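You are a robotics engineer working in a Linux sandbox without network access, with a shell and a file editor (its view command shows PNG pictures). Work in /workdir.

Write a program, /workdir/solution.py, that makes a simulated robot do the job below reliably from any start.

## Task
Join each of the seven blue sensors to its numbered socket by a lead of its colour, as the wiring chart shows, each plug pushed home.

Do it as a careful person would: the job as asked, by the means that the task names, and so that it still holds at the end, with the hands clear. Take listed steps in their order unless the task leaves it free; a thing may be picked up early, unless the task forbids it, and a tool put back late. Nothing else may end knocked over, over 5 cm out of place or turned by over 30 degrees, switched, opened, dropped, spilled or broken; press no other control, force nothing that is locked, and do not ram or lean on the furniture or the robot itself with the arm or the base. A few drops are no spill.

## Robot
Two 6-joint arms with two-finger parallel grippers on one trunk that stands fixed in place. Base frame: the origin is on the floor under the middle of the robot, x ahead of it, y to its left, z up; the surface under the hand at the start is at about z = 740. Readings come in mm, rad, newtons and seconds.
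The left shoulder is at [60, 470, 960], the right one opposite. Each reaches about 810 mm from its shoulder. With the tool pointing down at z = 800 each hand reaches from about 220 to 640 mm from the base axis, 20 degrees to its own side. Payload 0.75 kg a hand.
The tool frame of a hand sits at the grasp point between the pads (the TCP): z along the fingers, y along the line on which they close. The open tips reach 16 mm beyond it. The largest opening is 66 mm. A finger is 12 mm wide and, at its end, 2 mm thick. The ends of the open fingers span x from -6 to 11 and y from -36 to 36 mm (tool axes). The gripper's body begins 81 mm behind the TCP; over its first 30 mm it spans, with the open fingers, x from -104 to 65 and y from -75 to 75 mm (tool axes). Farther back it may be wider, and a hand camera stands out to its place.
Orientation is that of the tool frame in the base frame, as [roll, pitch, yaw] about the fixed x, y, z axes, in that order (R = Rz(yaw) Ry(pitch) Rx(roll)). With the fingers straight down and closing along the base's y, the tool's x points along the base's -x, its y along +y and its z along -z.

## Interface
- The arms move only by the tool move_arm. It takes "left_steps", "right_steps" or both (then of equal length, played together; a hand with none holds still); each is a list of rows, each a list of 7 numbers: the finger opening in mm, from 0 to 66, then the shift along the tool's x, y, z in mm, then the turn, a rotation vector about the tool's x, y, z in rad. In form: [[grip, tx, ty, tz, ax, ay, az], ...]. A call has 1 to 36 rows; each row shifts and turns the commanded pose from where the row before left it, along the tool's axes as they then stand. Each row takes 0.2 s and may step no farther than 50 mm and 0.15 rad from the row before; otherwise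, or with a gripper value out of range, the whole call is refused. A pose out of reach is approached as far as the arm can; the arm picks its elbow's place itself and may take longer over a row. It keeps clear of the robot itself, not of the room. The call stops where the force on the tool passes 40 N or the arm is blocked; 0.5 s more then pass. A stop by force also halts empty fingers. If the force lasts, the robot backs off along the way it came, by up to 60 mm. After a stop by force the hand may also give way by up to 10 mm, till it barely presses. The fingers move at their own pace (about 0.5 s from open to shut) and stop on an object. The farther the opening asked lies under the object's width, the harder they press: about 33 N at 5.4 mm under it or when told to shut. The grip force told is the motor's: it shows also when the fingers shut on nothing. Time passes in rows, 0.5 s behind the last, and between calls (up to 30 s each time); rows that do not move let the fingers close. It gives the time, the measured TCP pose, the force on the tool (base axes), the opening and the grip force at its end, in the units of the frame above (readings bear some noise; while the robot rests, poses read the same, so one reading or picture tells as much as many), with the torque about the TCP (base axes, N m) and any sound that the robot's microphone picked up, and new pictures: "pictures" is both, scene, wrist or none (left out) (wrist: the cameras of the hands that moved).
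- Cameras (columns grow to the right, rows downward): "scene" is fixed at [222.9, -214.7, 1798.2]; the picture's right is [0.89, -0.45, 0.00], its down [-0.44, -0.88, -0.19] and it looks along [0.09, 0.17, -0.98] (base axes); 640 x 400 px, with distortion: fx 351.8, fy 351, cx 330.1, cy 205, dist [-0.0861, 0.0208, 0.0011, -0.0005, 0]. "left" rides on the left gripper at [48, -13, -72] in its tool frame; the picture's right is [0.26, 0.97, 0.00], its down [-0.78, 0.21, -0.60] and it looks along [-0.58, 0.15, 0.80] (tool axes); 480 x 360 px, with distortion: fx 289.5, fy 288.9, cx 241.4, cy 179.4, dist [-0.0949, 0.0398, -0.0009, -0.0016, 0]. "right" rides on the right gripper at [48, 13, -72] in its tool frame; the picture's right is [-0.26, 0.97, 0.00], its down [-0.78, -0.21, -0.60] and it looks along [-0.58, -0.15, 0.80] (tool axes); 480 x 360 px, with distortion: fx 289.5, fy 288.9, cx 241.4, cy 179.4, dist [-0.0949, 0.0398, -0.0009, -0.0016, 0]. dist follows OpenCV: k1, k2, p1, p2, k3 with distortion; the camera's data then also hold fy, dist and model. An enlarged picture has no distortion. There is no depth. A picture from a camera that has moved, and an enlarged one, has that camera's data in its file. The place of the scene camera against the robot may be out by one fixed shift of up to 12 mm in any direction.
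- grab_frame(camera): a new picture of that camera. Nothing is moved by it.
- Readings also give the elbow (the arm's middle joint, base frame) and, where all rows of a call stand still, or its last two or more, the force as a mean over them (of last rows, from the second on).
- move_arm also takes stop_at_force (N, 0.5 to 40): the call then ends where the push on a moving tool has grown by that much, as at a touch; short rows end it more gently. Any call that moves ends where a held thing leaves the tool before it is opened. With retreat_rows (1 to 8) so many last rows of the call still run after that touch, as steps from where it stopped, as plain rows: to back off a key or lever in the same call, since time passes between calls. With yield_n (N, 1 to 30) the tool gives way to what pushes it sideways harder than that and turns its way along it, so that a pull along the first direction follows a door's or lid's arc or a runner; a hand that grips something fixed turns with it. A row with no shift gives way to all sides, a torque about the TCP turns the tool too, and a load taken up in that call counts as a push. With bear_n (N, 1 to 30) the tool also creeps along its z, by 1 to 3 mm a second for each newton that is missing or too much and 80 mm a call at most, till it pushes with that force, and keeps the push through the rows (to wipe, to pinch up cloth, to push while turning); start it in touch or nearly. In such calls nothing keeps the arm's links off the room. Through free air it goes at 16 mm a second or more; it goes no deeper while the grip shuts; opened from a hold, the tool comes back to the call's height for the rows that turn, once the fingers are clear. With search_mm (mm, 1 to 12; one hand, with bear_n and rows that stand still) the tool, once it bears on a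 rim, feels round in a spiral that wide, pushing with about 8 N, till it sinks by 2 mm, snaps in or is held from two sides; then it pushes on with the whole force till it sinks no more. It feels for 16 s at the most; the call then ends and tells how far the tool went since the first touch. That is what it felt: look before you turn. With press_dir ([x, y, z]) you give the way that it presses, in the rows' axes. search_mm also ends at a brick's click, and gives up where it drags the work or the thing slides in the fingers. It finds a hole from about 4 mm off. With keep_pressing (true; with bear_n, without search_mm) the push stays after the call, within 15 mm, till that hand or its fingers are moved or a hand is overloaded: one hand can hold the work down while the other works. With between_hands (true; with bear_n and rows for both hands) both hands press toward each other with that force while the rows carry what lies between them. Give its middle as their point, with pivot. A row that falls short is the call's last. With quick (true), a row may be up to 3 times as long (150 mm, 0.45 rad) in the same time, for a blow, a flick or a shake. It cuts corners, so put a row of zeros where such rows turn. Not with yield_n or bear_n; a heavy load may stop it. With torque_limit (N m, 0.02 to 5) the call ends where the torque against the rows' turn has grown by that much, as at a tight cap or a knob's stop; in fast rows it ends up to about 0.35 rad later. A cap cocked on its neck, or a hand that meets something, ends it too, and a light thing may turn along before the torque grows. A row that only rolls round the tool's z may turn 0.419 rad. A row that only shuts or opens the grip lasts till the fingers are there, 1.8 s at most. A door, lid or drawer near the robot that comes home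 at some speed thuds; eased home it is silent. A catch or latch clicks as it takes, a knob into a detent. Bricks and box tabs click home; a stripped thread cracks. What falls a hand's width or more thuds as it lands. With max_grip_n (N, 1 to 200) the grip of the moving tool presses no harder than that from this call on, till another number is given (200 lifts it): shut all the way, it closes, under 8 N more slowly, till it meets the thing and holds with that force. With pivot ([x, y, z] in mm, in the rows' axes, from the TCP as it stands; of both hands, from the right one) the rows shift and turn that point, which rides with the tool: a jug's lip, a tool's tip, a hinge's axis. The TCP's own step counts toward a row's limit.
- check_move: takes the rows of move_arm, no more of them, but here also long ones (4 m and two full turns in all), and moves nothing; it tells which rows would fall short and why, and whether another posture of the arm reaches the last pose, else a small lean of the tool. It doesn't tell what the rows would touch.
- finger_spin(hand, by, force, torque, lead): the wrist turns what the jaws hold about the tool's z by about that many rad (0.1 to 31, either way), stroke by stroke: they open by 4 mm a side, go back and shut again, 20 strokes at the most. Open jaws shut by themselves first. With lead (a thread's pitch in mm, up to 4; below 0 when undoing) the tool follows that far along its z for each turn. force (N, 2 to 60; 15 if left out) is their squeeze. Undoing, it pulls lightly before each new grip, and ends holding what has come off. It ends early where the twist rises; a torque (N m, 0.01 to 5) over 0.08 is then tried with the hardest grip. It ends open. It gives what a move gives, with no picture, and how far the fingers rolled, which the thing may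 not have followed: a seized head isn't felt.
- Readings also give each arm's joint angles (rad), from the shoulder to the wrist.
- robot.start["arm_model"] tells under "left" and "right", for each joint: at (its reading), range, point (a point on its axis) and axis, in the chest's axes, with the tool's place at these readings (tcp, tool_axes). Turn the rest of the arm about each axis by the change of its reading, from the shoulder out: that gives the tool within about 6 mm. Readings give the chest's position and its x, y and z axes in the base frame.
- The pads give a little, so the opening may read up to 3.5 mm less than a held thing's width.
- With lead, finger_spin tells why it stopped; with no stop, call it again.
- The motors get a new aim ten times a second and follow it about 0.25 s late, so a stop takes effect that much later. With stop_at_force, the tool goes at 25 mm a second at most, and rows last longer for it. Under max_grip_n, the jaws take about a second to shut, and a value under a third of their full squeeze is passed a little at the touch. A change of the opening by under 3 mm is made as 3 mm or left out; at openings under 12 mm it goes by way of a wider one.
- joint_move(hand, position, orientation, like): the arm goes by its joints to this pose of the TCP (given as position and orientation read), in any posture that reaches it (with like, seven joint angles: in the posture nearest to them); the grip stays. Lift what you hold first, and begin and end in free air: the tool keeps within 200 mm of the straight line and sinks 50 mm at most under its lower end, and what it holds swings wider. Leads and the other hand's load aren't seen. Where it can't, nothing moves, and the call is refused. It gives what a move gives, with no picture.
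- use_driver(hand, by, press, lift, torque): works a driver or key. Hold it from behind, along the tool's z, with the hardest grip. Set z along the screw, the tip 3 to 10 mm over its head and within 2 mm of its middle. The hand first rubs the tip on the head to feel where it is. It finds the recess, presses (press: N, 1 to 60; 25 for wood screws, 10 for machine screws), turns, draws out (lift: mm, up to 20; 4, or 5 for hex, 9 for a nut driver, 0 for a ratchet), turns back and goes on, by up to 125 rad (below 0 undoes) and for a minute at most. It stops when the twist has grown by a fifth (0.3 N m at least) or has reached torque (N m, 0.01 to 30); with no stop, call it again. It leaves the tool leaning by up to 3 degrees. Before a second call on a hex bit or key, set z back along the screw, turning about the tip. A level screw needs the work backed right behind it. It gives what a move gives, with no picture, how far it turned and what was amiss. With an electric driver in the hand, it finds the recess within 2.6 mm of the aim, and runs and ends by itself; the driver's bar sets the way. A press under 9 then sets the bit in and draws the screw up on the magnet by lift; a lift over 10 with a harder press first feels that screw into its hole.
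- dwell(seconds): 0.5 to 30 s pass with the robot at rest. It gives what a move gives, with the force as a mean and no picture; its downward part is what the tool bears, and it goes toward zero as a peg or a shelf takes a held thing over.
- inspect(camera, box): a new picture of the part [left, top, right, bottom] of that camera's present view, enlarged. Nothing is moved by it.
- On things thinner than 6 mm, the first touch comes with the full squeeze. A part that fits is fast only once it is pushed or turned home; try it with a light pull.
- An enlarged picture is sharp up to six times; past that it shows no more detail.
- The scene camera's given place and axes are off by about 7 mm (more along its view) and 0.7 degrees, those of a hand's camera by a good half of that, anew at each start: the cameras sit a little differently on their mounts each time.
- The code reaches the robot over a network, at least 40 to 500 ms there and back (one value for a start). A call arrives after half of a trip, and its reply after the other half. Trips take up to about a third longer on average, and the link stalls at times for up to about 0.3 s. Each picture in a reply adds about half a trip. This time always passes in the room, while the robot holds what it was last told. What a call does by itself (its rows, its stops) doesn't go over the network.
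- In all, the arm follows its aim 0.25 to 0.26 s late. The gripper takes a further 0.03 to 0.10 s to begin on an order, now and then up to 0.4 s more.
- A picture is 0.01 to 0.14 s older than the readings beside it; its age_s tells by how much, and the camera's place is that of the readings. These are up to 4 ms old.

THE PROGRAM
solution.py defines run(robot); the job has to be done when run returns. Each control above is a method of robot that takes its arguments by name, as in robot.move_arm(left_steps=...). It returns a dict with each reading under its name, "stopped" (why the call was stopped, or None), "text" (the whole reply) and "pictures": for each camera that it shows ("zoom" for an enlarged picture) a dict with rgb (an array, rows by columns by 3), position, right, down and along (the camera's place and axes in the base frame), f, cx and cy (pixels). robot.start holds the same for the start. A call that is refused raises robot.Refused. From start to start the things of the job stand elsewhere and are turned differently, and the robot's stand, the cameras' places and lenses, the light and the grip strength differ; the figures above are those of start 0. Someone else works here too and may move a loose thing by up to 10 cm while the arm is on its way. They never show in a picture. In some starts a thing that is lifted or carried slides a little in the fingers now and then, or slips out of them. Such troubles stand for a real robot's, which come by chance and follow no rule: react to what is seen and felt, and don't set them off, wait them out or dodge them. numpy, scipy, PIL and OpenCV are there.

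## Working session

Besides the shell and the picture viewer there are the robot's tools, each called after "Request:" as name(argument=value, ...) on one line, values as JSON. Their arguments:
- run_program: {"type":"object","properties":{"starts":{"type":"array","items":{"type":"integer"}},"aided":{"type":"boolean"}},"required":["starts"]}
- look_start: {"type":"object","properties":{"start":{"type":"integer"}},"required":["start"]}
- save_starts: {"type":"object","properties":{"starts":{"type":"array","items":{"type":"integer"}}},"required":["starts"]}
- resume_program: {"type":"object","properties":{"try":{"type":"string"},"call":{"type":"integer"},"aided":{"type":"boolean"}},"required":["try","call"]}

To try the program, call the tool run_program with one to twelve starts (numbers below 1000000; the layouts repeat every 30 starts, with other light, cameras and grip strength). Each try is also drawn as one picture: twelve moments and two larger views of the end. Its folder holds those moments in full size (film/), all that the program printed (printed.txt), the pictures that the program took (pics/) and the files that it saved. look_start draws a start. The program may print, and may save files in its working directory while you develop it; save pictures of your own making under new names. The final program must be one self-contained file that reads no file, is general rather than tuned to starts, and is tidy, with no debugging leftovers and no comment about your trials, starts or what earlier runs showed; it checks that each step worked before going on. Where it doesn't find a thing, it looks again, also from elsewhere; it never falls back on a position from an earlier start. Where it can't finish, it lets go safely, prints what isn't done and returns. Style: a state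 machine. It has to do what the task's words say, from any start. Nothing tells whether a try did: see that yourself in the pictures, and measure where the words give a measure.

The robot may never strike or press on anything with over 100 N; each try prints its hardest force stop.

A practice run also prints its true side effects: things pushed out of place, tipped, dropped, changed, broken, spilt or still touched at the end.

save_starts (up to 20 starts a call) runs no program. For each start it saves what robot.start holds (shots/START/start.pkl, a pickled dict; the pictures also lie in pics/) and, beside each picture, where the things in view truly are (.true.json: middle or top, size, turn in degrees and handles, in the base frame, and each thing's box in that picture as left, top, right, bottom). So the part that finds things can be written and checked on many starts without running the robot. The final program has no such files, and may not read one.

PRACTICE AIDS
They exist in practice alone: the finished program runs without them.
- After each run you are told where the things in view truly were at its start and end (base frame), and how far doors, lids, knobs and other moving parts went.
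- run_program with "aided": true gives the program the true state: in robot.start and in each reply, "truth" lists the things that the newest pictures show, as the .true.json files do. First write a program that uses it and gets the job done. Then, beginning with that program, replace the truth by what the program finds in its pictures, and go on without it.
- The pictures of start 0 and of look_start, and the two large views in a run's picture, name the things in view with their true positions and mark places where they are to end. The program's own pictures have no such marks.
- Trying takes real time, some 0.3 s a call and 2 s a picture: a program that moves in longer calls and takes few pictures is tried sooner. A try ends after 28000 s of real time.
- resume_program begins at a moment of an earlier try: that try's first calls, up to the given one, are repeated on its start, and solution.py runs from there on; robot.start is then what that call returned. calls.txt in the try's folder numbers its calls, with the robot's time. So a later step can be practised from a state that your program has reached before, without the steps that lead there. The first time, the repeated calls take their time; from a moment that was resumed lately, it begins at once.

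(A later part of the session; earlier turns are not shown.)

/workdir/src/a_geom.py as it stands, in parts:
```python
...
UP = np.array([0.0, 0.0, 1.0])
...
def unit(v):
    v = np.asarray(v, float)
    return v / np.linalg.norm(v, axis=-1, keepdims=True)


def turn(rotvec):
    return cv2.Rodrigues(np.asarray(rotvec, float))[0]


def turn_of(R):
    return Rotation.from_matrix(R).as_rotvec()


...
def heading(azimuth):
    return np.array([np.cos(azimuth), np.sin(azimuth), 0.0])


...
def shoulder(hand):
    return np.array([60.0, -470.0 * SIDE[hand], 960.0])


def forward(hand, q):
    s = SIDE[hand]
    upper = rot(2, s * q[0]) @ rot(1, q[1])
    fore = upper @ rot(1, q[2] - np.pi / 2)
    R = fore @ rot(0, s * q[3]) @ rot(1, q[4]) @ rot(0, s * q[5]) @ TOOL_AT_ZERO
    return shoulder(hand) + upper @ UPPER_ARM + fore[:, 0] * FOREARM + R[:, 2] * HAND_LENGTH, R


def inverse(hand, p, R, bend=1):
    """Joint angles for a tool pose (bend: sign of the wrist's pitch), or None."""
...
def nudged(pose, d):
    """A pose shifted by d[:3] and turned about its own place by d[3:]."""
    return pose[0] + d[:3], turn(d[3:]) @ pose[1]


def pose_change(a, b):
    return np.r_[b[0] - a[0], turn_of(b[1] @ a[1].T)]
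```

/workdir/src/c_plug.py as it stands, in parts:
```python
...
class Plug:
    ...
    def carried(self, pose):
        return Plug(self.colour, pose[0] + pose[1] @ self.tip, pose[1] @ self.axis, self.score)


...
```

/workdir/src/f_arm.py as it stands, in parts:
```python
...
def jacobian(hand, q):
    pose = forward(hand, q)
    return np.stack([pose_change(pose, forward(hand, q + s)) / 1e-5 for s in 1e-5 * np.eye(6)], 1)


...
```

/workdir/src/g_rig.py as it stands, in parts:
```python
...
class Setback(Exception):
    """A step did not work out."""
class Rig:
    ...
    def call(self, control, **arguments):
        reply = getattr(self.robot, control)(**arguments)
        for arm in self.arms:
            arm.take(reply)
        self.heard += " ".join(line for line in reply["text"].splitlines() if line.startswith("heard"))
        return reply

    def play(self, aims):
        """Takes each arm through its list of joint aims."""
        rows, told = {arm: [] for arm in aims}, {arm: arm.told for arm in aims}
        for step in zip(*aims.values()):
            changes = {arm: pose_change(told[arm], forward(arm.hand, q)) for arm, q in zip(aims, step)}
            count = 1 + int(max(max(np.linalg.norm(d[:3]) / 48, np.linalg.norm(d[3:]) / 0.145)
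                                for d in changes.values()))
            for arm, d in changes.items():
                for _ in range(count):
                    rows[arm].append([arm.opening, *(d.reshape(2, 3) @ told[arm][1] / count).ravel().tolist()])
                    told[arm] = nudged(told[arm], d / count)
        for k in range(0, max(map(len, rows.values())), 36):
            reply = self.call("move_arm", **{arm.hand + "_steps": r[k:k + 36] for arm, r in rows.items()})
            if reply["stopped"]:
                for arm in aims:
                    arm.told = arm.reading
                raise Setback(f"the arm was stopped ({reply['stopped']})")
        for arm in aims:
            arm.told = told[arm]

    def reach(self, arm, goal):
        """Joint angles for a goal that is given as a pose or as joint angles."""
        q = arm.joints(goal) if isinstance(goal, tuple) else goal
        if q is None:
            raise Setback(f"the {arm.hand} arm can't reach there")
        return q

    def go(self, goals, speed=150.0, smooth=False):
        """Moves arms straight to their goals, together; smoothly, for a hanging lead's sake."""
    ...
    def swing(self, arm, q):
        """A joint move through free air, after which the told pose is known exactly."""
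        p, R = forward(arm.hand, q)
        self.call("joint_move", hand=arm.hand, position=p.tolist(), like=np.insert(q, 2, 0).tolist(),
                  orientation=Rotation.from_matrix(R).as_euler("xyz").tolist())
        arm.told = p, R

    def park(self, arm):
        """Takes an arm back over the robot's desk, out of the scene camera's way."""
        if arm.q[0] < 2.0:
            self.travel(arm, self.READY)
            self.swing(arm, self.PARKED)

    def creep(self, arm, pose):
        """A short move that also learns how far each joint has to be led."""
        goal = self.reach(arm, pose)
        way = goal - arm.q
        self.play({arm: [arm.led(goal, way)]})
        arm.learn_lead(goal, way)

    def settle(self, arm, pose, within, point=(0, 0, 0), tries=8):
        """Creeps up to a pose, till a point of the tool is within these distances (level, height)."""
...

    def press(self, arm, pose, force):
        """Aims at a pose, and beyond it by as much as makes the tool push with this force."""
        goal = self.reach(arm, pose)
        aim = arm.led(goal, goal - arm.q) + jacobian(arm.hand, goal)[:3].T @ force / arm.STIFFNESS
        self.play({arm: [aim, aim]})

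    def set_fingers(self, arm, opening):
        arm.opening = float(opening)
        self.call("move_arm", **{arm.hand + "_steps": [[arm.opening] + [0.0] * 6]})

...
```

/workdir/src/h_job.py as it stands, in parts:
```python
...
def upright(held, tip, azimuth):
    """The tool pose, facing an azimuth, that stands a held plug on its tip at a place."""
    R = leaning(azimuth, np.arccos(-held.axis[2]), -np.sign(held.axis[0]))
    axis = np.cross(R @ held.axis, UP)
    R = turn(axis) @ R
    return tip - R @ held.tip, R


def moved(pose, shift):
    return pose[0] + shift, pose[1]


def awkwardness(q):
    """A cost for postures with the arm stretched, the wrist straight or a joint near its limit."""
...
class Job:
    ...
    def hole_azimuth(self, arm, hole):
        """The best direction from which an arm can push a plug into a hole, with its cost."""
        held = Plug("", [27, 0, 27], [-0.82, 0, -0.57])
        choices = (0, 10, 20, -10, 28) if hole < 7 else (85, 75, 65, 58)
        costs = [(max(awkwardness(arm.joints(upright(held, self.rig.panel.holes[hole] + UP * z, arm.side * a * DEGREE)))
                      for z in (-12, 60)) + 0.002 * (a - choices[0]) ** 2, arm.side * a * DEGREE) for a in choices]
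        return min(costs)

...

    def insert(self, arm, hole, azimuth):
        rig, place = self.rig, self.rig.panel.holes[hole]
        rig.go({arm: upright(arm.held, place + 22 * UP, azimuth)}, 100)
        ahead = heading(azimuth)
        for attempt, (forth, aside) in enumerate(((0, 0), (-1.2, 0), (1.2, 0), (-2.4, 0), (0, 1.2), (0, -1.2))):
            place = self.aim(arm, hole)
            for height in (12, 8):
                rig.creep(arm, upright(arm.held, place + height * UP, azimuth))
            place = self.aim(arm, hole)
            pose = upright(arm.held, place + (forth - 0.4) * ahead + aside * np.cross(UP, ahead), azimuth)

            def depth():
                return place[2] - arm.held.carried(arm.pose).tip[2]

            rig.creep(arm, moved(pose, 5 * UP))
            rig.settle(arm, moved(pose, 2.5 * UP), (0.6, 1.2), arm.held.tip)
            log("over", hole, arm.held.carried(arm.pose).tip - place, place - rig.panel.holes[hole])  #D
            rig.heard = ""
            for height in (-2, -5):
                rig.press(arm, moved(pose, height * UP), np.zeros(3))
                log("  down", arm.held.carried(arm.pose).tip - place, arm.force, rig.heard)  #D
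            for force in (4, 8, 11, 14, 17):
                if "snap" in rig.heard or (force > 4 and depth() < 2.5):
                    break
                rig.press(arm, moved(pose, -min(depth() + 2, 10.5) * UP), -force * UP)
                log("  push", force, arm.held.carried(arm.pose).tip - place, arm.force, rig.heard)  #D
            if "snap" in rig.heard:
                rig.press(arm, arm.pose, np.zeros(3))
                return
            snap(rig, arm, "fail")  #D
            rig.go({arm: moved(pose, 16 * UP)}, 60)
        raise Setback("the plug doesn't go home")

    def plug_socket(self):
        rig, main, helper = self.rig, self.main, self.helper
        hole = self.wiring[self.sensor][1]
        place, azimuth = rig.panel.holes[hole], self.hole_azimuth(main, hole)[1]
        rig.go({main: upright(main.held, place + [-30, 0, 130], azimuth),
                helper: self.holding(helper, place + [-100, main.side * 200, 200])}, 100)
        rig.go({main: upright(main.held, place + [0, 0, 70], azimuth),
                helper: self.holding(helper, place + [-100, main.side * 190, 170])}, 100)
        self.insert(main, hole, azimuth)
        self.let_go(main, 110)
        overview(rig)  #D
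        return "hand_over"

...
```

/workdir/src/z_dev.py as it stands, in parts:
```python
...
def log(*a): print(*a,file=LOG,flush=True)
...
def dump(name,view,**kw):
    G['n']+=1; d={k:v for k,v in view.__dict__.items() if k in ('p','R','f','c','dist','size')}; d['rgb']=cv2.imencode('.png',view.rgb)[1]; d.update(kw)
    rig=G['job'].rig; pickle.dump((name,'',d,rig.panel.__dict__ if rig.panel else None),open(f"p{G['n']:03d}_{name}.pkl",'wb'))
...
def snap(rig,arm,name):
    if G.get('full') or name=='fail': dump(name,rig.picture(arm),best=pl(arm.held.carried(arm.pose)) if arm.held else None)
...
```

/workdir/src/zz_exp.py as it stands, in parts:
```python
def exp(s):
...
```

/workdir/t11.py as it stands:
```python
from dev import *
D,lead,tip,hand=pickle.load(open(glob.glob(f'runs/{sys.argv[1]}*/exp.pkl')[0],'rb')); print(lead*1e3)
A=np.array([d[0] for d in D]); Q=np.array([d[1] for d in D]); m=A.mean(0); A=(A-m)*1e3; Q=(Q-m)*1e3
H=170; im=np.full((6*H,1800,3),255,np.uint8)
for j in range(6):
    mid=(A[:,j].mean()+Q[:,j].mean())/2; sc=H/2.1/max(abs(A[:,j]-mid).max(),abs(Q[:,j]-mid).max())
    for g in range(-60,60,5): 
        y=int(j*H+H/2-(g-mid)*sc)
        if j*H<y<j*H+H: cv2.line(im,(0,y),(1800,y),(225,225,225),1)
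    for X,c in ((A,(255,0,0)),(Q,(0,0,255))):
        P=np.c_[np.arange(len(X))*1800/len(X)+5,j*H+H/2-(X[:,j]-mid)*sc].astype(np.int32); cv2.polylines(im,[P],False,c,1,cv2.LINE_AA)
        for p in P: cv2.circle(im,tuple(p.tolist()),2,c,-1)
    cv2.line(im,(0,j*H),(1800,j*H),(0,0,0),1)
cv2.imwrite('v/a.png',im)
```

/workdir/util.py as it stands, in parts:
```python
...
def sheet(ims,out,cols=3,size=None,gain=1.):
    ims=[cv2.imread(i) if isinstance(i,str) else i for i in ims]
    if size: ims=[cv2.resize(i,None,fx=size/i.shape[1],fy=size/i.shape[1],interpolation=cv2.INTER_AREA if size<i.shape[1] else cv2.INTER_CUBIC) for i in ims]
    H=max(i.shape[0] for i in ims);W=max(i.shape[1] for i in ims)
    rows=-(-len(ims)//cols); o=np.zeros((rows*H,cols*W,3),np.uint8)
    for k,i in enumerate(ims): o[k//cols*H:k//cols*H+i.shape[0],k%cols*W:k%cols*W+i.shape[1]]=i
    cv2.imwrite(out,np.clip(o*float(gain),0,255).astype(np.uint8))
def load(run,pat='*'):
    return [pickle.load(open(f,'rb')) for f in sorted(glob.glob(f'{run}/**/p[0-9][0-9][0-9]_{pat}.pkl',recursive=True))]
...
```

```bash
cd /workdir && cat > t12.py <<'E'
from dev import *
D,lead,tip,hand=pickle.load(open(glob.glob(f'runs/{sys.argv[1]}*/exp.pkl')[0],'rb'))
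A=np.array([d[0] for d in D]); Q=np.array([d[1] for d in D])
np.set_printoptions(precision=1)
for b in (0,1,6,7):
    E=(Q-A)[b*10:b*10+10]*1e3; print(b); print((E-E.mean(0)).T)
    print(np.array([pose_change(forward(hand,a),forward(hand,q))*[1,1,1,1e3,1e3,1e3] for a,q in zip(A[b*10:b*10+10],Q[b*10:b*10+10])]).T[3:])
E
python3 t12.py 025
```

```text
0
[[ 0.2  0.3  0.2 -0.2 -0.  -0.2 -0.1 -0.3  0.2 -0.2]
 [ 1.2 -2.   1.6 -0.2 -0.8 -0.1  0.2 -0.8 -1.2  2. ]
 [-9.1  0.7 -1.1 -0.4  0.4 -0.8  0.4  3.6  3.8  2.6]
 [-2.8  0.4 -1.4  1.6 -0.4  0.8 -0.5  3.7  0.6 -1.9]
 [ 2.3 -0.5  0.3  0.   0.6 -0.5  0.1 -2.2 -0.8  0.9]
 [ 3.5 -0.9  1.7 -0.9  2.  -0.5  0.4 -5.7 -1.4  1.9]]
[[10.9 11.8 13.9 11.1 12.6 11.5 13.2 11.4 13.4 16.1]
 [ 9.8 11.8 15.  13.2 15.2 12.7 14.4 12.2 14.7 18.9]
 [-7.2 -6.8 -6.4 -6.5 -6.  -6.1 -6.6 -6.9 -7.  -6.9]]
1
[[ 0.2  0.2  0.  -0.2 -0.1 -0.  -0.   0.   0.1 -0.2]
 [-5.2 -3.  -3.8  2.  -0.9  0.2  2.   3.1  2.9  2.7]
 [ 5.4  4.4  3.3  2.3  1.3 -1.2 -4.1 -2.  -4.1 -5.4]
 [ 5.2  2.   3.  -0.   0.1 -2.8 -1.1 -1.3 -2.7 -2.3]
 [-3.8 -3.3 -2.5 -0.2  0.1  2.5  0.9  1.1  1.9  3.3]
 [-8.7 -4.  -3.4  0.7  0.3  3.1  2.3  2.   4.1  3.6]]
[[16.4 19.2 17.4 21.8 19.8 21.3 19.3 21.  20.8 19.7]
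 [ 7.7 11.3 11.1 18.6 15.1 16.2 14.4 17.  16.6 15.8]
 [-5.2 -3.8 -3.7 -3.8 -4.5 -5.7 -4.5 -5.  -5.  -6.1]]
6
[[-0.7 -0.5 -0.7 -0.6 -0.  -0.1  0.6  0.8  0.5  0.7]
 [ 3.1  1.6  2.   0.2 -2.3 -1.4 -2.2  0.8 -1.7 -0.1]
 [-9.8 -7.6 -6.2 -2.9  3.   4.7  4.7  5.3  4.5  4.2]
 [-2.4 -1.7 -1.3 -0.6  1.6  0.7  1.3 -0.3  1.8  0.8]
 [ 3.1  1.8  1.7  1.2 -1.1 -0.1 -3.2 -0.9 -0.5 -2. ]
 [ 4.4  3.5  1.3  0.6 -1.7 -1.3 -3.4 -0.6 -2.2 -0.6]]
[[12.4 12.  12.5 12.4 12.1 14.  13.  15.6 12.3 13.3]
 [10.2  9.6  9.5 10.3 11.1 13.9 10.  16.1 13.  14. ]
 [-5.8 -5.4 -6.4 -6.4 -6.2 -7.  -6.4 -7.3 -7.7 -6.3]]
7
[[-0.   0.2 -0.1 -0.2  0.2 -0.2  0.3 -0.1 -0.1 -0.1]
 [-7.6 -3.9 -2.5 -3.2  0.2  1.8  1.7  1.5  5.3  6.7]
 [ 5.   4.3  2.5  2.6  1.7  0.3 -1.4 -2.5 -5.  -7.4]
 [ 3.6  2.5  3.1  1.6 -0.9 -1.  -1.7 -3.1 -0.6 -3.6]
 [-2.  -1.4 -0.7 -0.6  0.2  0.5  1.3  1.2 -0.3  1.7]
 [-4.3 -3.5 -3.8 -1.4  1.3  0.8  2.1  4.2 -0.   4.5]]
[[13.6 15.7 14.9 15.4 18.4 18.4 17.8 17.9 16.7 18.1]
 [ 6.4  9.5  9.6 10.4 14.  13.9 13.6 13.5 11.5 14. ]
 [-5.  -5.7 -6.1 -5.1 -5.4 -5.7 -6.4 -5.2 -5.9 -5.9]]
```

```bash
cd /workdir && cat > src/zz_exp.py <<'E'
def exp(s):
    rig,arm=s.rig,s.main; hole=7+s.sensor
    place,az=rig.panel.holes[hole],s.hole_azimuth(arm,hole)[1]
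    rig.park(s.helper)
    rig.go({arm: upright(arm.held, place + [-20, -arm.side * 20, 170], az)}, 100)
    pose=upright(arm.held, place + 50*UP, az); D=[]; rig.go({arm:pose},100); P0=arm.reading
    for ax in (2,0,1):
     for a,n in ((.002,8),(-.002,8),(.004,4),(-.004,4),(.006,3),(-.006,3),(.01,3),(-.01,3)):
      T=[]
      for k in range(n):
        d=np.eye(3)[ax]*a; r=rig.call('move_arm',left_steps=[[0.,0,0,0,*d.tolist()]]); arm.told=arm.told[0],arm.told[1]@turn(d)
        T.append(turn_of(P0[1].T@arm.reading[1])*1e3); D.append((inverse('left',*arm.told),arm.q.copy(),arm.force.copy(),G['clock']))
      log(ax,a,*np.round(T).astype(int))
    log(r['text'])
    pickle.dump((D,arm.lead,arm.held.tip,arm.hand),open('exp.pkl','wb'))
Job.plug_sensor=exp
E
./mk 0 022 166
```

```text
runs/022_start15/c0166_plug_sensor.ck
1462 solution.py
```

Request:
resume_program(try="022_start15", call=166)

```text
start 15: the program ran to its end; ended at 381 s after 114 calls; force stops 0; side effects: io yellow lead6 a is still touched; picture: runs/026_start15/film.png
truly, at the start (base frame, mm): yellow sensor lead middle [339.0, 270.0, 743.0]; yellow plug middle [345.0, 155.0, 747.0], turned 12.0 degrees; yellow plug middle [384.0, 164.0, 747.0], turned -166.0 degrees; yellow sensor lead middle [367.0, -383.0, 743.0]; yellow plug middle [344.0, -269.0, 747.0], turned -180.0 degrees; yellow plug middle [384.0, -268.0, 747.0], turned 2.0 degrees; orange sensor lead middle [417.0, 251.0, 745.0]; orange plug middle [416.0, 137.0, 749.0], turned 53.0 degrees; orange plug middle [458.0, 149.0, 747.0], turned -153.0 degrees; black sensor lead middle [505.0, -500.0, 743.0]; black plug middle [481.0, -386.0, 747.0], turned -179.0 degrees; black plug middle [521.0, -385.0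, 747.0], turned 3.0 degrees; orange sensor lead middle [533.0, 251.0, 743.0]; orange plug middle [512.0, 139.0, 747.0], turned -2.0 degrees; orange plug middle [550.0, 135.0, 747.0], turned -177.0 degrees; black sensor lead middle [678.0, 227.0, 743.0]
truly, at the end (base frame, mm): yellow sensor lead middle [339.0, 270.0, 743.0]; yellow plug middle [345.0, 155.0, 747.0], turned 12.0 degrees; yellow plug middle [384.0, 164.0, 747.0], turned -166.0 degrees; yellow sensor lead middle [367.0, -383.0, 743.0]; yellow plug middle [344.0, -269.0, 747.0], turned -180.0 degrees; yellow plug middle [384.0, -268.0, 747.0], turned 2.0 degrees; orange sensor lead middle [417.0, 251.0, 745.0]; orange plug middle [416.0, 137.0, 749.0], turned 53.0 degrees; orange plug middle [458.0, 149.0, 747.0], turned -153.0 degrees; black sensor lead middle [505.0, -500.0, 743.0]; black plug middle [481.0, -386.0, 747.0], turned -179.0 degrees; black plug middle [521.0, -385.0, 747.0], turned 2.0 degrees; orange sensor lead middle [533.0, 251.0, 743.0]; orange plug middle [512.0, 139.0, 747.0], turned -2.0 degrees; orange plug middle [550.0, 135.0, 747.0], turned -177.0 degrees; black sensor lead middle [678.0, 227.0, 743.0]
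done [] t380#280 91
```

```bash
cd /workdir && ./lg 026
```

```text
== plug_sensor t0#166
2 0.002 [-1 -2 1] [-5 -2 6] [-4 -2 8] [-4 -2 8] [-3 0 10] [-3 0 10] [-5 0 10] [-5 0 10]
2 -0.002 [-5 1 11] [-7 0 11] [-5 1 12] [-6 1 12] [-6 1 12] [-7 -1 12] [-7 -1 12] [-9 -7 6]
2 0.004 [-10 2 5] [-9 2 6] [-8 0 19] [-7 -2 18]
2 -0.004 [-7 -2 18] [-8 -1 17] [-8 0 1] [-7 0 2]
2 0.006 [-7 0 2] [-7 -4 17] [-7 -5 19]
2 -0.006 [-7 -5 19] [-10 -2 12] [-8 -1 11]
2 0.01 [-8 -2 9] [-5 0 19] [-5 -2 34]
2 -0.01 [-5 2 24] [-3 -4 21] [-5 -3 9]
0 0.002 [-5 -3 9] [-3 -5 8] [-3 -5 8] [-4 -5 7] [2 -3 5] [1 -3 6] [1 -3 6] [1 -3 6]
0 -0.002 [1 -3 6] [1 -3 6] [1 -3 6] [1 -3 6] [2 -3 5] [0 -4 5] [-1 -4 1] [1 -4 0]
0 0.004 [-1 -2 -1] [0 3 0] [6 -3 6] [8 -3 6]
0 -0.004 [9 -3 7] [4 -5 5] [3 -5 4] [-1 -2 1]
0 0.006 [-1 -1 1] [-1 -1 1] [10 -3 5]
0 -0.006 [11 -5 4] [5 -3 5] [-2 0 2]
0 0.01 [3 -1 0] [14 0 4] [18 -5 4]
0 -0.01 [16 1 4] [5 0 5] [4 4 -6]
1 0.002 [3 6 -6] [1 6 -7] [1 6 -7] [2 11 -9] [1 13 -11] [2 13 -9] [1 23 -8] [3 25 -7]
1 -0.002 [2 23 -6] [2 18 -10] [2 18 -10] [1 16 -10] [1 16 -10] [3 12 -8] [2 7 -7] [2 7 -7]
1 0.004 [2 6 -6] [2 6 -6] [2 6 -6] [-4 19 -2]
1 -0.004 [-1 15 -2] [-2 15 -3] [-2 4 4] [-2 3 3]
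1 0.006 [0 5 2] [-1 15 -6] [-1 14 -6]
1 -0.006 [-1 14 -6] [-1 14 -6] [-1 3 0]
1 0.01 [-1 11 -7] [-1 26 -5] [-3 33 -8]
1 -0.01 [1 27 -5] [0 15 -2] [0 2 6]
clock: 380.0
left_position: [575.7, 24.2, 871.1]
left_orientation: [3.007, 0.925, 1.538]
left_contact_force: [9.4, -4.7, 0.5]
left_wrist_torque: [0.08, 0.11, -0.18]
left_finger_gap: 13.3
left_grip_force: 25.0
left_joint angles: [0.525, 0.991, 0.0, 0.864, 0.969, 0.876, -1.506]
left_elbow: [304.9, 328.2, 1074.9]
right_position: [-141.9, -243.7, 1088.9]
right_orientation: [3.14, -0.033, -0.845]
right_contact_force: [1.0, -0.3, -0.1]
right_wrist_torque: [0.0, 0.03, -0.01]
right_finger_gap: 27.9
right_grip_force: 0.0
right_joint angles: [2.299, -0.161, 0.0, 1.655, 0.002, 1.681, 0.0]
right_elbow: [53.2, -462.0, 1266.0]
left joints allow a turn about the tool's z of: [1.396, -4.538]
chest position: [0.2, -0.0, 959.9]
chest axes: [[1.0, 0.0, 0.0], [0.0, 1.0, 0.0], [0.0, 0.0, 1.0]]
```

```bash
cd /workdir && cat > t12.py <<'E'
from dev import *
D,lead,tip,hand=pickle.load(open(glob.glob(f'runs/{sys.argv[1]}*/exp.pkl')[0],'rb'))
A=np.array([d[0] for d in D]); Q=np.array([d[1] for d in D])
Qc=Q.copy(); Qc[:,:2]=A[:,:2]+(Q-A)[:,:2].mean(0)
RA=Rotation.from_matrix([forward(hand,a)[1] for a in A]); RQ=Rotation.from_matrix([forward(hand,a)[1] for a in Q])
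ims=[]
for nm,f in (('euler',lambda r:np.unwrap(r.as_euler('xyz'),axis=0)),('rotvec',lambda r:r.as_rotvec())):
  a,q=f(RA)*1e3,f(RQ)*1e3
  for j in range(3):
    im=np.full((400,600,3),255,np.uint8); x=a[:,j]-a[:,j].min(); y=q[:,j]-q[:,j].min(); P=np.c_[20+x*9,380-y*9].astype(np.int32)
    cv2.polylines(im,[P],False,(220,200,200),1)
    for p in P: cv2.circle(im,tuple(p.tolist()),2,(0,0,255),-1)
    cv2.putText(im,f'{nm}{j}',(4,16),0,.5,(0,0,0),1); ims.append(im)
sheet(ims,'v/b.png',3)
E
python3 t12.py 026; python3 t11.py 026
```

```text
[[  0.33 -35.87 -18.58  -7.9    0.93   0.07]
 [  6.14  -4.99  -4.82  -2.51   7.99   5.59]]
```

View /workdir/v/a.png

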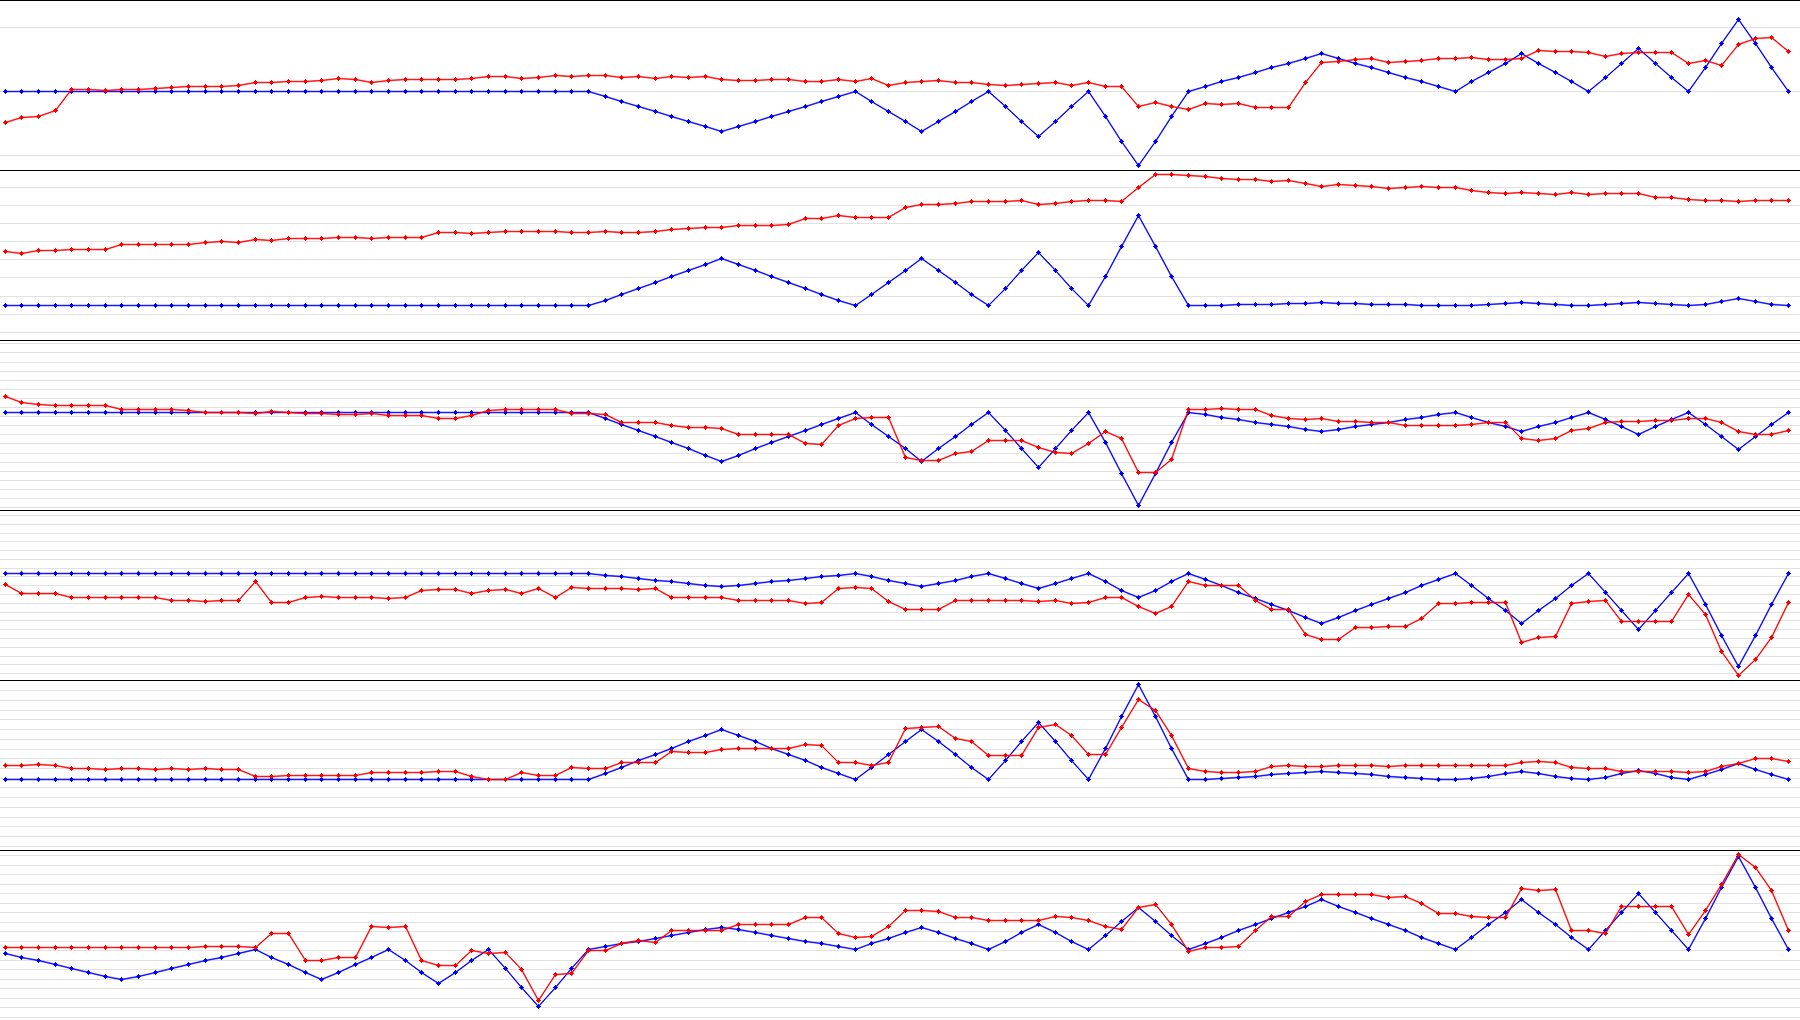

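```bash
cd /workdir && python3 - <<'E'
s=open('src/g_rig.py').read()
a=s.index('    def play(self'); b=s.index('    def reach(self')
s=s[:a]+'''    def play(self, aims):
        """Takes each arm through its list of aims, given as joint angles or as told poses."""
        rows, told = {arm: [] for arm in aims}, {arm: arm.told for arm in aims}
        for step in zip(*aims.values()):
            poses = {arm: aim if isinstance(aim, tuple) else forward(arm.hand, aim) for arm, aim in zip(aims, step)}
            sizes = [np.linalg.norm(pose_change(told[arm], pose).reshape(2, 3), axis=1) for arm, pose in poses.items()]
            for left in range(1 + int((np.array(sizes) / [48, 0.145]).max()), 0, -1):
                for arm, pose in poses.items():
                    p, R = told[arm]
                    shift, turning = pose_change(told[arm], pose).reshape(2, 3) @ R / left
                    shift, turning = shift.round(1), turning.round(3)  # the steps that the robot takes
                    rows[arm].append([arm.opening, *shift.tolist(), *turning.tolist()])
                    told[arm] = p + R @ shift, R @ turn(turning)
        for k in range(0, max(map(len, rows.values())), 36):
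            reply = self.call("move_arm", **{arm.hand + "_steps": r[k:k + 36] for arm, r in rows.items()})
            if reply["stopped"]:
                for arm in aims:
                    arm.told = arm.reading
                raise Setback(f"the arm was stopped ({reply['stopped']})")
        for arm in aims:
            arm.told = told[arm]

'''+s[b:]
open('src/g_rig.py','w').write(s)
E
cat > src/zz_exp.py <<'E'
def exp(s):
    rig,arm=s.rig,s.main; rng=np.random.default_rng(1)
    rig.park(s.helper)
    for hole in (7,3):
      place,az=rig.panel.holes[hole]+70*UP,s.hole_azimuth(arm,hole)[1]
      rig.go({arm: upright(arm.held, place + [-20, -arm.side * 20, 100], az)}, 100)
      if hole==7: rig.swing(arm,arm.q); arm.lead=np.stack([-arm.DRAG,arm.DRAG])-arm.SAG
      tang=unit(np.cross(UP,place-shoulder(arm.hand))); rad=np.cross(tang,UP)
      for mode in range(4):
       for rep in range(5):
        c0=G['calls']; P=place+np.r_[rng.normal(size=2)*3,0]; pose=upright(arm.held,P,az)
        err=lambda: P-arm.held.carried(arm.pose).tip
        rig.go({arm:moved(pose,35*UP)},100); rig.go({arm:moved(pose,16*UP)},50)
        if mode==3:
            for h in (12,8,5): rig.creep(arm,moved(pose,h*UP))
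            rig.settle(arm,moved(pose,2.5*UP),(.6,1.2),arm.held.tip); e0=err()
            rig.press(arm,moved(pose,-2*UP),np.zeros(3))
        else:
            last=0
            for k in range(14):
                e=err()
                if e[2]>-3.6 and np.hypot(*e[:2])<.5: break
                d=np.r_[.8*e[:2],np.clip(.7*(e[2]+2.5),-3,0)]
                if mode==1 and abs(e@tang)>.3 and np.sign(e@tang)!=last: d+=tang*(np.sign(e@tang)-last)*.6; last=np.sign(e@tang)
                T=arm.told
                if mode==2: rig.play({arm:[moved(T,d*min(1,(i+1)/3)+tang*a) for i,a in enumerate((2.4,-2.2,1.9,-1.6,1.2,-.8,0))]})
                else: rig.play({arm:[moved(T,d/2),moved(T,d)]})
            e0=err(); T=arm.told; rig.play({arm:[moved(T,(e0[2]-1.5)*UP*f) for f in (.33,.67,1)]})
        B=np.stack([rad,tang,UP]); log(hole,mode,G['calls']-c0,B@-e0,B@-err())
Job.plug_sensor=exp
E
./mk 0 022 166
```

```text
runs/022_start15/c0166_plug_sensor.ck
1478 solution.py
```

Request:
resume_program(try="022_start15", call=166)

```text
start 15: the program ran to its end; ended at 906 s after 467 calls; force stops 0; side effects: io yellow lead6 a is still touched; io yellow lead6 a does not stay where it was left; picture: runs/027_start15/film.png
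truly, at the start (base frame, mm): yellow sensor lead middle [339.0, 270.0, 743.0]; yellow plug middle [345.0, 155.0, 747.0], turned 12.0 degrees; yellow plug middle [384.0, 164.0, 747.0], turned -166.0 degrees; yellow sensor lead middle [367.0, -383.0, 743.0]; yellow plug middle [344.0, -269.0, 747.0], turned -180.0 degrees; yellow plug middle [384.0, -268.0, 747.0], turned 2.0 degrees; orange sensor lead middle [417.0, 251.0, 745.0]; orange plug middle [416.0, 137.0, 749.0], turned 53.0 degrees; orange plug middle [458.0, 149.0, 747.0], turned -153.0 degrees; black sensor lead middle [505.0, -500.0, 743.0]; black plug middle [481.0, -386.0, 747.0], turned -179.0 degrees; black plug middle [521.0, -385.0, 747.0], turned 3.0 degrees; orange sensor lead middle [533.0, 251.0, 743.0]; orange plug middle [512.0, 139.0, 747.0], turned -2.0 degrees; orange plug middle [550.0, 135.0, 747.0], turned -177.0 degrees; black sensor lead middle [678.0, 227.0, 743.0]
truly, at the end (base frame, mm): yellow sensor lead middle [339.0, 270.0, 743.0]; yellow plug middle [345.0, 155.0, 747.0], turned 12.0 degrees; yellow plug middle [384.0, 164.0, 747.0], turned -166.0 degrees; yellow sensor lead middle [367.0, -383.0, 743.0]; yellow plug middle [344.0, -269.0, 747.0], turned -180.0 degrees; yellow plug middle [384.0, -268.0, 747.0], turned 2.0 degrees; orange sensor lead middle [417.0, 251.0, 745.0]; orange plug middle [416.0, 137.0, 749.0], turned 53.0 degrees; orange plug middle [458.0, 149.0, 747.0], turned -153.0 degrees; black sensor lead middle [505.0, -500.0, 743.0]; black plug middle [481.0, -386.0, 747.0], turned -179.0 degrees; black plug middle [521.0, -385.0, 747.0], turned 2.0 degrees; orange sensor lead middle [533.0, 251.0, 743.0]; orange plug middle [512.0, 139.0, 747.0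], turned -2.0 degrees; orange plug middle [550.0, 135.0, 747.0], turned -177.0 degrees; black sensor lead middle [678.0, 227.0, 743.0]
done [] t906#633 510
```

```bash
cd /workdir && ./lg 027
```

```text
== plug_sensor t0#166
7 0 17 [0.03 0.14 -2.0] [0.00 0.25 -2.3]
7 0 8 [-0.00 0.15 0.83] [-0.15 -0.09 -2.2]
7 0 17 [0.11 -0.69 -3.5] [0.06 -1.7 -3.4]
7 0 16 [-0.17 0.40 -1.14] [0.15 -0.41 -1.37]
7 0 6 [0.06 -0.05 -0.36] [-0.03 -0.08 -0.65]
7 1 12 [0.03 -0.21 -4.1] [0.03 -0.53 -3.1]
7 1 6 [0.18 -0.07 1.7] [0.12 -0.19 -0.86]
7 1 10 [-0.32 -0.31 -2.7] [-0.59 -0.29 -3.0]
7 1 11 [-0.43 0.15 -1.5] [-0.41 0.09 -1.5]
7 1 17 [-1.44 0.27 -7.1] [-2.4 0.33 -7.3]
7 2 9 [-0.42 -0.19 1.12] [0.02 -0.45 0.99]
7 2 6 [0.20 0.22 0.44] [0.19 0.22 0.36]
7 2 10 [0.21 0.05 3.5] [-0.16 -0.07 1.09]
7 2 14 [0.35 -0.24 -0.25] [0.37 -0.27 -0.34]
7 2 12 [-0.21 0.06 1.8] [0.16 0.20 1.6]
7 3 9 [0.31 -0.45 2.5] [-2.0 0.40 -6.7]
7 3 8 [0.40 0.17 3.0] [-0.00 0.22 -1.5]
7 3 9 [-0.06 0.02 3.2] [0.34 0.69 0.41]
7 3 14 [0.43 0.09 5.0] [-1.33 -0.69 -2.5]
7 3 14 [-0.88 0.66 0.35] [-0.10 0.68 -3.7]
3 0 17 [0.57 -0.89 -0.53] [0.53 -0.96 -0.53]
3 0 12 [-0.01 0.48 -1.8] [-0.07 0.75 -2.1]
3 0 9 [0.21 0.39 1.6] [-2.2 0.77 -4.8]
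3 0 8 [0.21 0.12 1.6] [0.38 0.02 1.19]
3 0 12 [0.34 0.27 -2.4] [0.25 0.32 -2.3]
3 1 17 [-0.88 -0.00 -6.4] [-1.32 -0.41 -7.0]
3 1 10 [0.06 0.09 -0.50] [0.15 -0.04 -1.7]
3 1 14 [-0.14 0.23 -2.6] [-0.11 -0.31 -3.0]
3 1 9 [0.13 -0.38 -0.25] [1.13 -0.37 -1.22]
3 1 8 [0.46 0.15 3.3] [-0.85 0.66 -4.6]
3 2 10 [-0.34 -0.29 -0.11] [-0.12 -0.30 0.03]
3 2 12 [0.24 0.17 0.35] [0.65 0.16 0.93]
3 2 15 [-0.15 0.39 -2.2] [0.64 0.17 -0.61]
3 2 17 [0.15 -0.51 0.33] [0.18 -0.70 0.35]
3 2 7 [0.26 -0.23 3.6] [1.01 -0.15 2.4]
3 3 14 [-2.0 0.38 -1.42] [1.6 -0.93 0.48]
3 3 8 [-0.24 -0.45 2.7] [-0.84 -0.01 -1.47]
3 3 14 [-0.31 -0.13 1.46] [-1.7 0.40 -6.8]
3 3 14 [2.5 -0.48 6.2] [-3.5 0.90 -8.4]
3 3 7 [0.15 -0.00 1.7] [0.54 -0.12 0.49]
```

```bash
cd /workdir && rm src/zz_exp.py && python3 - <<'E'
s=open('src/g_rig.py').read()
a=s.index('    def press(self'); b=s.index('    def set_fingers')
s=s[:a]+'''    def lower(self, arm, point, target, floor):
        """Lets a point of the tool down the plumb line through a target, to a height over it. The aim
        only shifts, with a fading wag that keeps the waist from sticking."""
        across = unit(np.cross(UP, target - shoulder(arm.hand)))
        heights = []
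        for _ in range(20):
            p, R = arm.pose
            miss = target - p - R @ point
            heights.append(-miss[2])
            log("    lower", -miss)  #D
            if heights[-1] < floor or (len(heights) > 2 and heights[-3] < min(floor + 1.5, heights[-1] + 0.3)):
                return
            step = np.r_[0.8 * miss[:2], -3.0 if np.hypot(*miss[:2]) < 0.5 + 0.15 * heights[-1] else -0.5]
            self.play({arm: [moved(arm.told, step * min(k / 3, 1) + across * wag)
                             for k, wag in enumerate((2.4, -2.2, 1.9, -1.6, 1.2, -0.8, 0.0), 1)]})

    def press(self, arm, told, force):
        """Aims beyond a told pose by as much as makes the tool push with this force."""
        J = jacobian(arm.hand, arm.q)
        aim = nudged(told, J @ (J[:3].T @ force / arm.STIFFNESS))
        self.play({arm: [aim, aim]})

'''+s[b:]
open('src/g_rig.py','w').write(s)
s=open('src/h_job.py').read()
s=s.replace('''def moved(pose, shift):
    return pose[0] + shift, pose[1]


''','')
a=s.index('    def insert(self'); b=s.index('    def plug_socket')
s=s[:a]+'''    def insert(self, arm, hole, azimuth):
        rig, place = self.rig, self.rig.panel.holes[hole]
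        ahead = heading(azimuth)

        def depth():
            return place[2] - arm.held.carried(arm.pose).tip[2]

        for forth, aside in ((0, 0), (-1.3, 0), (1.3, 0), (0, 1.2), (0, -1.2), (-2.6, 0), (0, 0), (2.6, 0)):
            offset = (forth - 1.5) * ahead + aside * np.cross(UP, ahead)
            rig.go({arm: upright(arm.held, place + 32 * UP, azimuth)}, 100)
            place = self.aim(arm, hole)
            rig.go({arm: upright(arm.held, place + offset + 15 * UP, azimuth)}, 50)
            rig.lower(arm, arm.held.tip, place + offset, 10.0)
            place = self.aim(arm, hole)
            rig.heard = ""
            rig.lower(arm, arm.held.tip, place + offset, 0.3)
            log("over", hole, offset, arm.held.carried(arm.pose).tip - place, place - rig.panel.holes[hole])  #D
            told, start = arm.told, depth()
            for force in (3, 6, 9, 12, 15, 17):
                if "snap" in rig.heard or (force > 6 and depth() < 1.5):
                    break
                rig.press(arm, moved(told, (start - min(depth() + 2, 10.5)) * UP), -force * UP)
                log("  push", force, arm.held.carried(arm.pose).tip - place, arm.force, rig.heard)  #D
            rig.press(arm, moved(told, (start - depth()) * UP), UP)
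            if "snap" in rig.heard:
                place = self.aim(arm, hole)  #D
                e = arm.held.carried(arm.pose).tip - place  #D
                log("SEATED", hole, arm.hand, arm.held.colour, np.array([e @ ahead, e @ np.cross(UP, ahead), e[2]]), arm.held.carried(arm.pose).axis)  #D
                return
            snap(rig, arm, "fail")  #D
        raise Setback("the plug doesn't go home")

'''+s[b:]
open('src/h_job.py','w').write(s)
s=open('src/a_geom.py').read()
s=s.replace('def pose_change','''def moved(pose, shift):
    return pose[0] + shift, pose[1]


def pose_change''')
open('src/a_geom.py','w').write(s)
E
./mk 1
```

```text
1463 solution.py
```

Request:
run_program(starts=[15,31,47])

```text
start 15: the program ran to its end; ended at 395 s after 244 calls; force stops 0; side effects: io yellow lead6 a is still touched; picture: runs/028_start15/film.png
truly, at the start (base frame, mm): yellow sensor lead middle [339.0, 270.0, 743.0]; yellow plug middle [345.0, 155.0, 747.0], turned 12.0 degrees; yellow plug middle [384.0, 164.0, 747.0], turned -166.0 degrees; yellow sensor lead middle [367.0, -383.0, 743.0]; yellow plug middle [344.0, -269.0, 747.0], turned -180.0 degrees; yellow plug middle [384.0, -268.0, 747.0], turned 2.0 degrees; orange sensor lead middle [417.0, 251.0, 745.0]; orange plug middle [416.0, 137.0, 749.0], turned 53.0 degrees; orange plug middle [458.0, 149.0, 747.0], turned -153.0 degrees; black sensor lead middle [505.0, -500.0, 743.0]; black plug middle [481.0, -386.0, 747.0], turned -179.0 degrees; black plug middle [521.0, -385.0, 747.0], turned 3.0 degrees; orange sensor lead middle [533.0, 251.0, 743.0]; orange plug middle [512.0, 139.0, 747.0], turned -2.0 degrees; orange plug middle [550.0, 135.0, 747.0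], turned -177.0 degrees; black sensor lead middle [678.0, 227.0, 743.0]
truly, at the end (base frame, mm): yellow sensor lead middle [339.0, 270.0, 743.0]; yellow plug middle [345.0, 155.0, 747.0], turned 12.0 degrees; yellow plug middle [384.0, 164.0, 747.0], turned -166.0 degrees; yellow sensor lead middle [367.0, -383.0, 743.0]; yellow plug middle [344.0, -269.0, 747.0], turned -180.0 degrees; yellow plug middle [384.0, -268.0, 747.0], turned 2.0 degrees; orange sensor lead middle [417.0, 251.0, 745.0]; orange plug middle [416.0, 137.0, 749.0], turned 53.0 degrees; orange plug middle [458.0, 149.0, 747.0], turned -153.0 degrees; black sensor lead middle [505.0, -500.0, 743.0]; black plug middle [481.0, -386.0, 747.0], turned -179.0 degrees; black plug middle [521.0, -385.0, 747.0], turned 3.0 degrees; orange sensor lead middle [533.0, 251.0, 743.0]; orange plug middle [512.0, 139.0, 747.0], turned -2.0 degrees; orange plug middle [550.0, 135.0, 747.0], turned -177.0 degrees; black sensor lead middle [678.0, 227.0, 743.0]
EXC Setback("the plug doesn't go home")
done [] t394#244 301

start 31: the program ran to its end; ended at 220 s after 135 calls; force stops 0; side effects: io yellow lead1 a is still touched; io yellow lead1 is still touched; picture: runs/028_start31/film.png
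truly, at the start (base frame, mm): yellow sensor lead middle [326.0, 270.0, 743.0]; yellow plug middle [331.0, 154.0, 747.0], turned 11.0 degrees; yellow plug middle [370.0, 163.0, 747.0], turned -167.0 degrees; yellow sensor lead middle [425.0, -481.0, 743.0]; yellow plug middle [383.0, -372.0, 747.0], turned -170.0 degrees; yellow plug middle [422.0, -365.0, 747.0], turned 12.0 degrees; orange sensor lead middle [449.0, 247.0, 743.0]; orange plug middle [422.0, 131.0, 747.0], turned -152.0 degrees; orange plug middle [461.0, 136.0, 747.0], turned 174.0 degrees; black sensor lead middle [513.0, -461.0, 743.0]; black plug middle [465.0, -355.0, 747.0], turned -166.0 degrees; black plug middle [504.0, -345.0, 747.0], turned 15.0 degrees; orange sensor lead middle [564.0, 286.0, 745.0]; orange plug middle [538.0, 171.0, 747.0], turned 163.0 degrees; orange plug middle [561.0, 181.0, 749.0], turned 143.0 degrees; black sensor lead middle [640.0, 269.0, 743.0]
truly, at the end (base frame, mm): yellow sensor lead middle [326.0, 270.0, 743.0]; yellow plug middle [331.0, 154.0, 747.0], turned 11.0 degrees; yellow plug middle [370.0, 163.0, 747.0], turned -167.0 degrees; yellow sensor lead middle [538.0, 27.0, 826.0]; yellow plug middle [585.0, 32.0, 811.0], turned -127.0 degrees; yellow plug middle [469.0, -55.0, 797.0], turned 121.0 degrees; orange sensor lead middle [449.0, 247.0, 743.0]; orange plug middle [422.0, 131.0, 747.0], turned -152.0 degrees; orange plug middle [461.0, 136.0, 747.0], turned 174.0 degrees; black sensor lead middle [513.0, -461.0, 743.0]; black plug middle [465.0, -355.0, 747.0], turned -166.0 degrees; black plug middle [504.0, -345.0, 747.0], turned 15.0 degrees; orange sensor lead middle [564.0, 286.0, 745.0]; orange plug middle [538.0, 171.0,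 747.0], turned 163.0 degrees; orange plug middle [561.0, 181.0, 749.0], turned 143.0 degrees; black sensor lead middle [640.0, 269.0, 743.0]
EXC Setback("the plug isn't seen in the hand")
done [] t219#135 184

start 47: the program ran to its end; ended at 415 s after 260 calls; force stops 0; side effects: io yellow lead6 a is still touched; picture: runs/028_start47/film.png
truly, at the start (base frame, mm): yellow sensor lead middle [334.0, 270.0, 743.0]; yellow plug middle [315.0, 156.0, 747.0], turned 0.0 degrees; yellow plug middle [355.0, 156.0, 747.0], turned -179.0 degrees; yellow sensor lead middle [439.0, -352.0, 750.0]; yellow plug middle [362.0, -266.0, 747.0], turned -150.0 degrees; yellow plug middle [396.0, -246.0, 747.0], turned 30.0 degrees; orange sensor lead middle [430.0, 271.0, 745.0]; orange plug middle [398.0, 163.0, 749.0], turned 38.0 degrees; orange plug middle [439.0, 161.0, 747.0], turned -170.0 degrees; black sensor lead middle [403.0, -442.0, 743.0]; black plug middle [427.0, -329.0, 747.0], turned 148.0 degrees; black plug middle [464.0, -343.0, 747.0], turned -21.0 degrees; orange sensor lead middle [525.0, 251.0, 743.0]; orange plug middle [505.0, 137.0, 747.0], turned 0.0 degrees; orange plug middle [545.0, 136.0, 747.0], turned -178.0 degrees; black sensor lead middle [591.0, 254.0, 743.0]
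truly, at the end (base frame, mm): yellow sensor lead middle [334.0, 270.0, 743.0]; yellow plug middle [315.0, 156.0, 747.0], turned 0.0 degrees; yellow plug middle [355.0, 156.0, 747.0], turned -179.0 degrees; yellow sensor lead middle [439.0, -352.0, 750.0]; yellow plug middle [362.0, -266.0, 747.0], turned -150.0 degrees; yellow plug middle [396.0, -246.0, 747.0], turned 30.0 degrees; orange sensor lead middle [430.0, 271.0, 745.0]; orange plug middle [398.0, 163.0, 749.0], turned 38.0 degrees; orange plug middle [439.0, 161.0, 747.0], turned -170.0 degrees; black sensor lead middle [403.0, -442.0, 743.0]; black plug middle [427.0, -329.0, 747.0], turned 148.0 degrees; black plug middle [464.0, -343.0, 747.0], turned -21.0 degrees; orange sensor lead middle [525.0, 251.0, 743.0]; orange plug middle [505.0, 137.0, 747.0], turned 0.0 degrees; orange plug middle [545.0, 136.0, 747.0], turned -178.0 degrees; black sensor lead middle [591.0, 254.0, 743.0]
EXC Setback("the plug doesn't go home")
done [] t414#260 318
```

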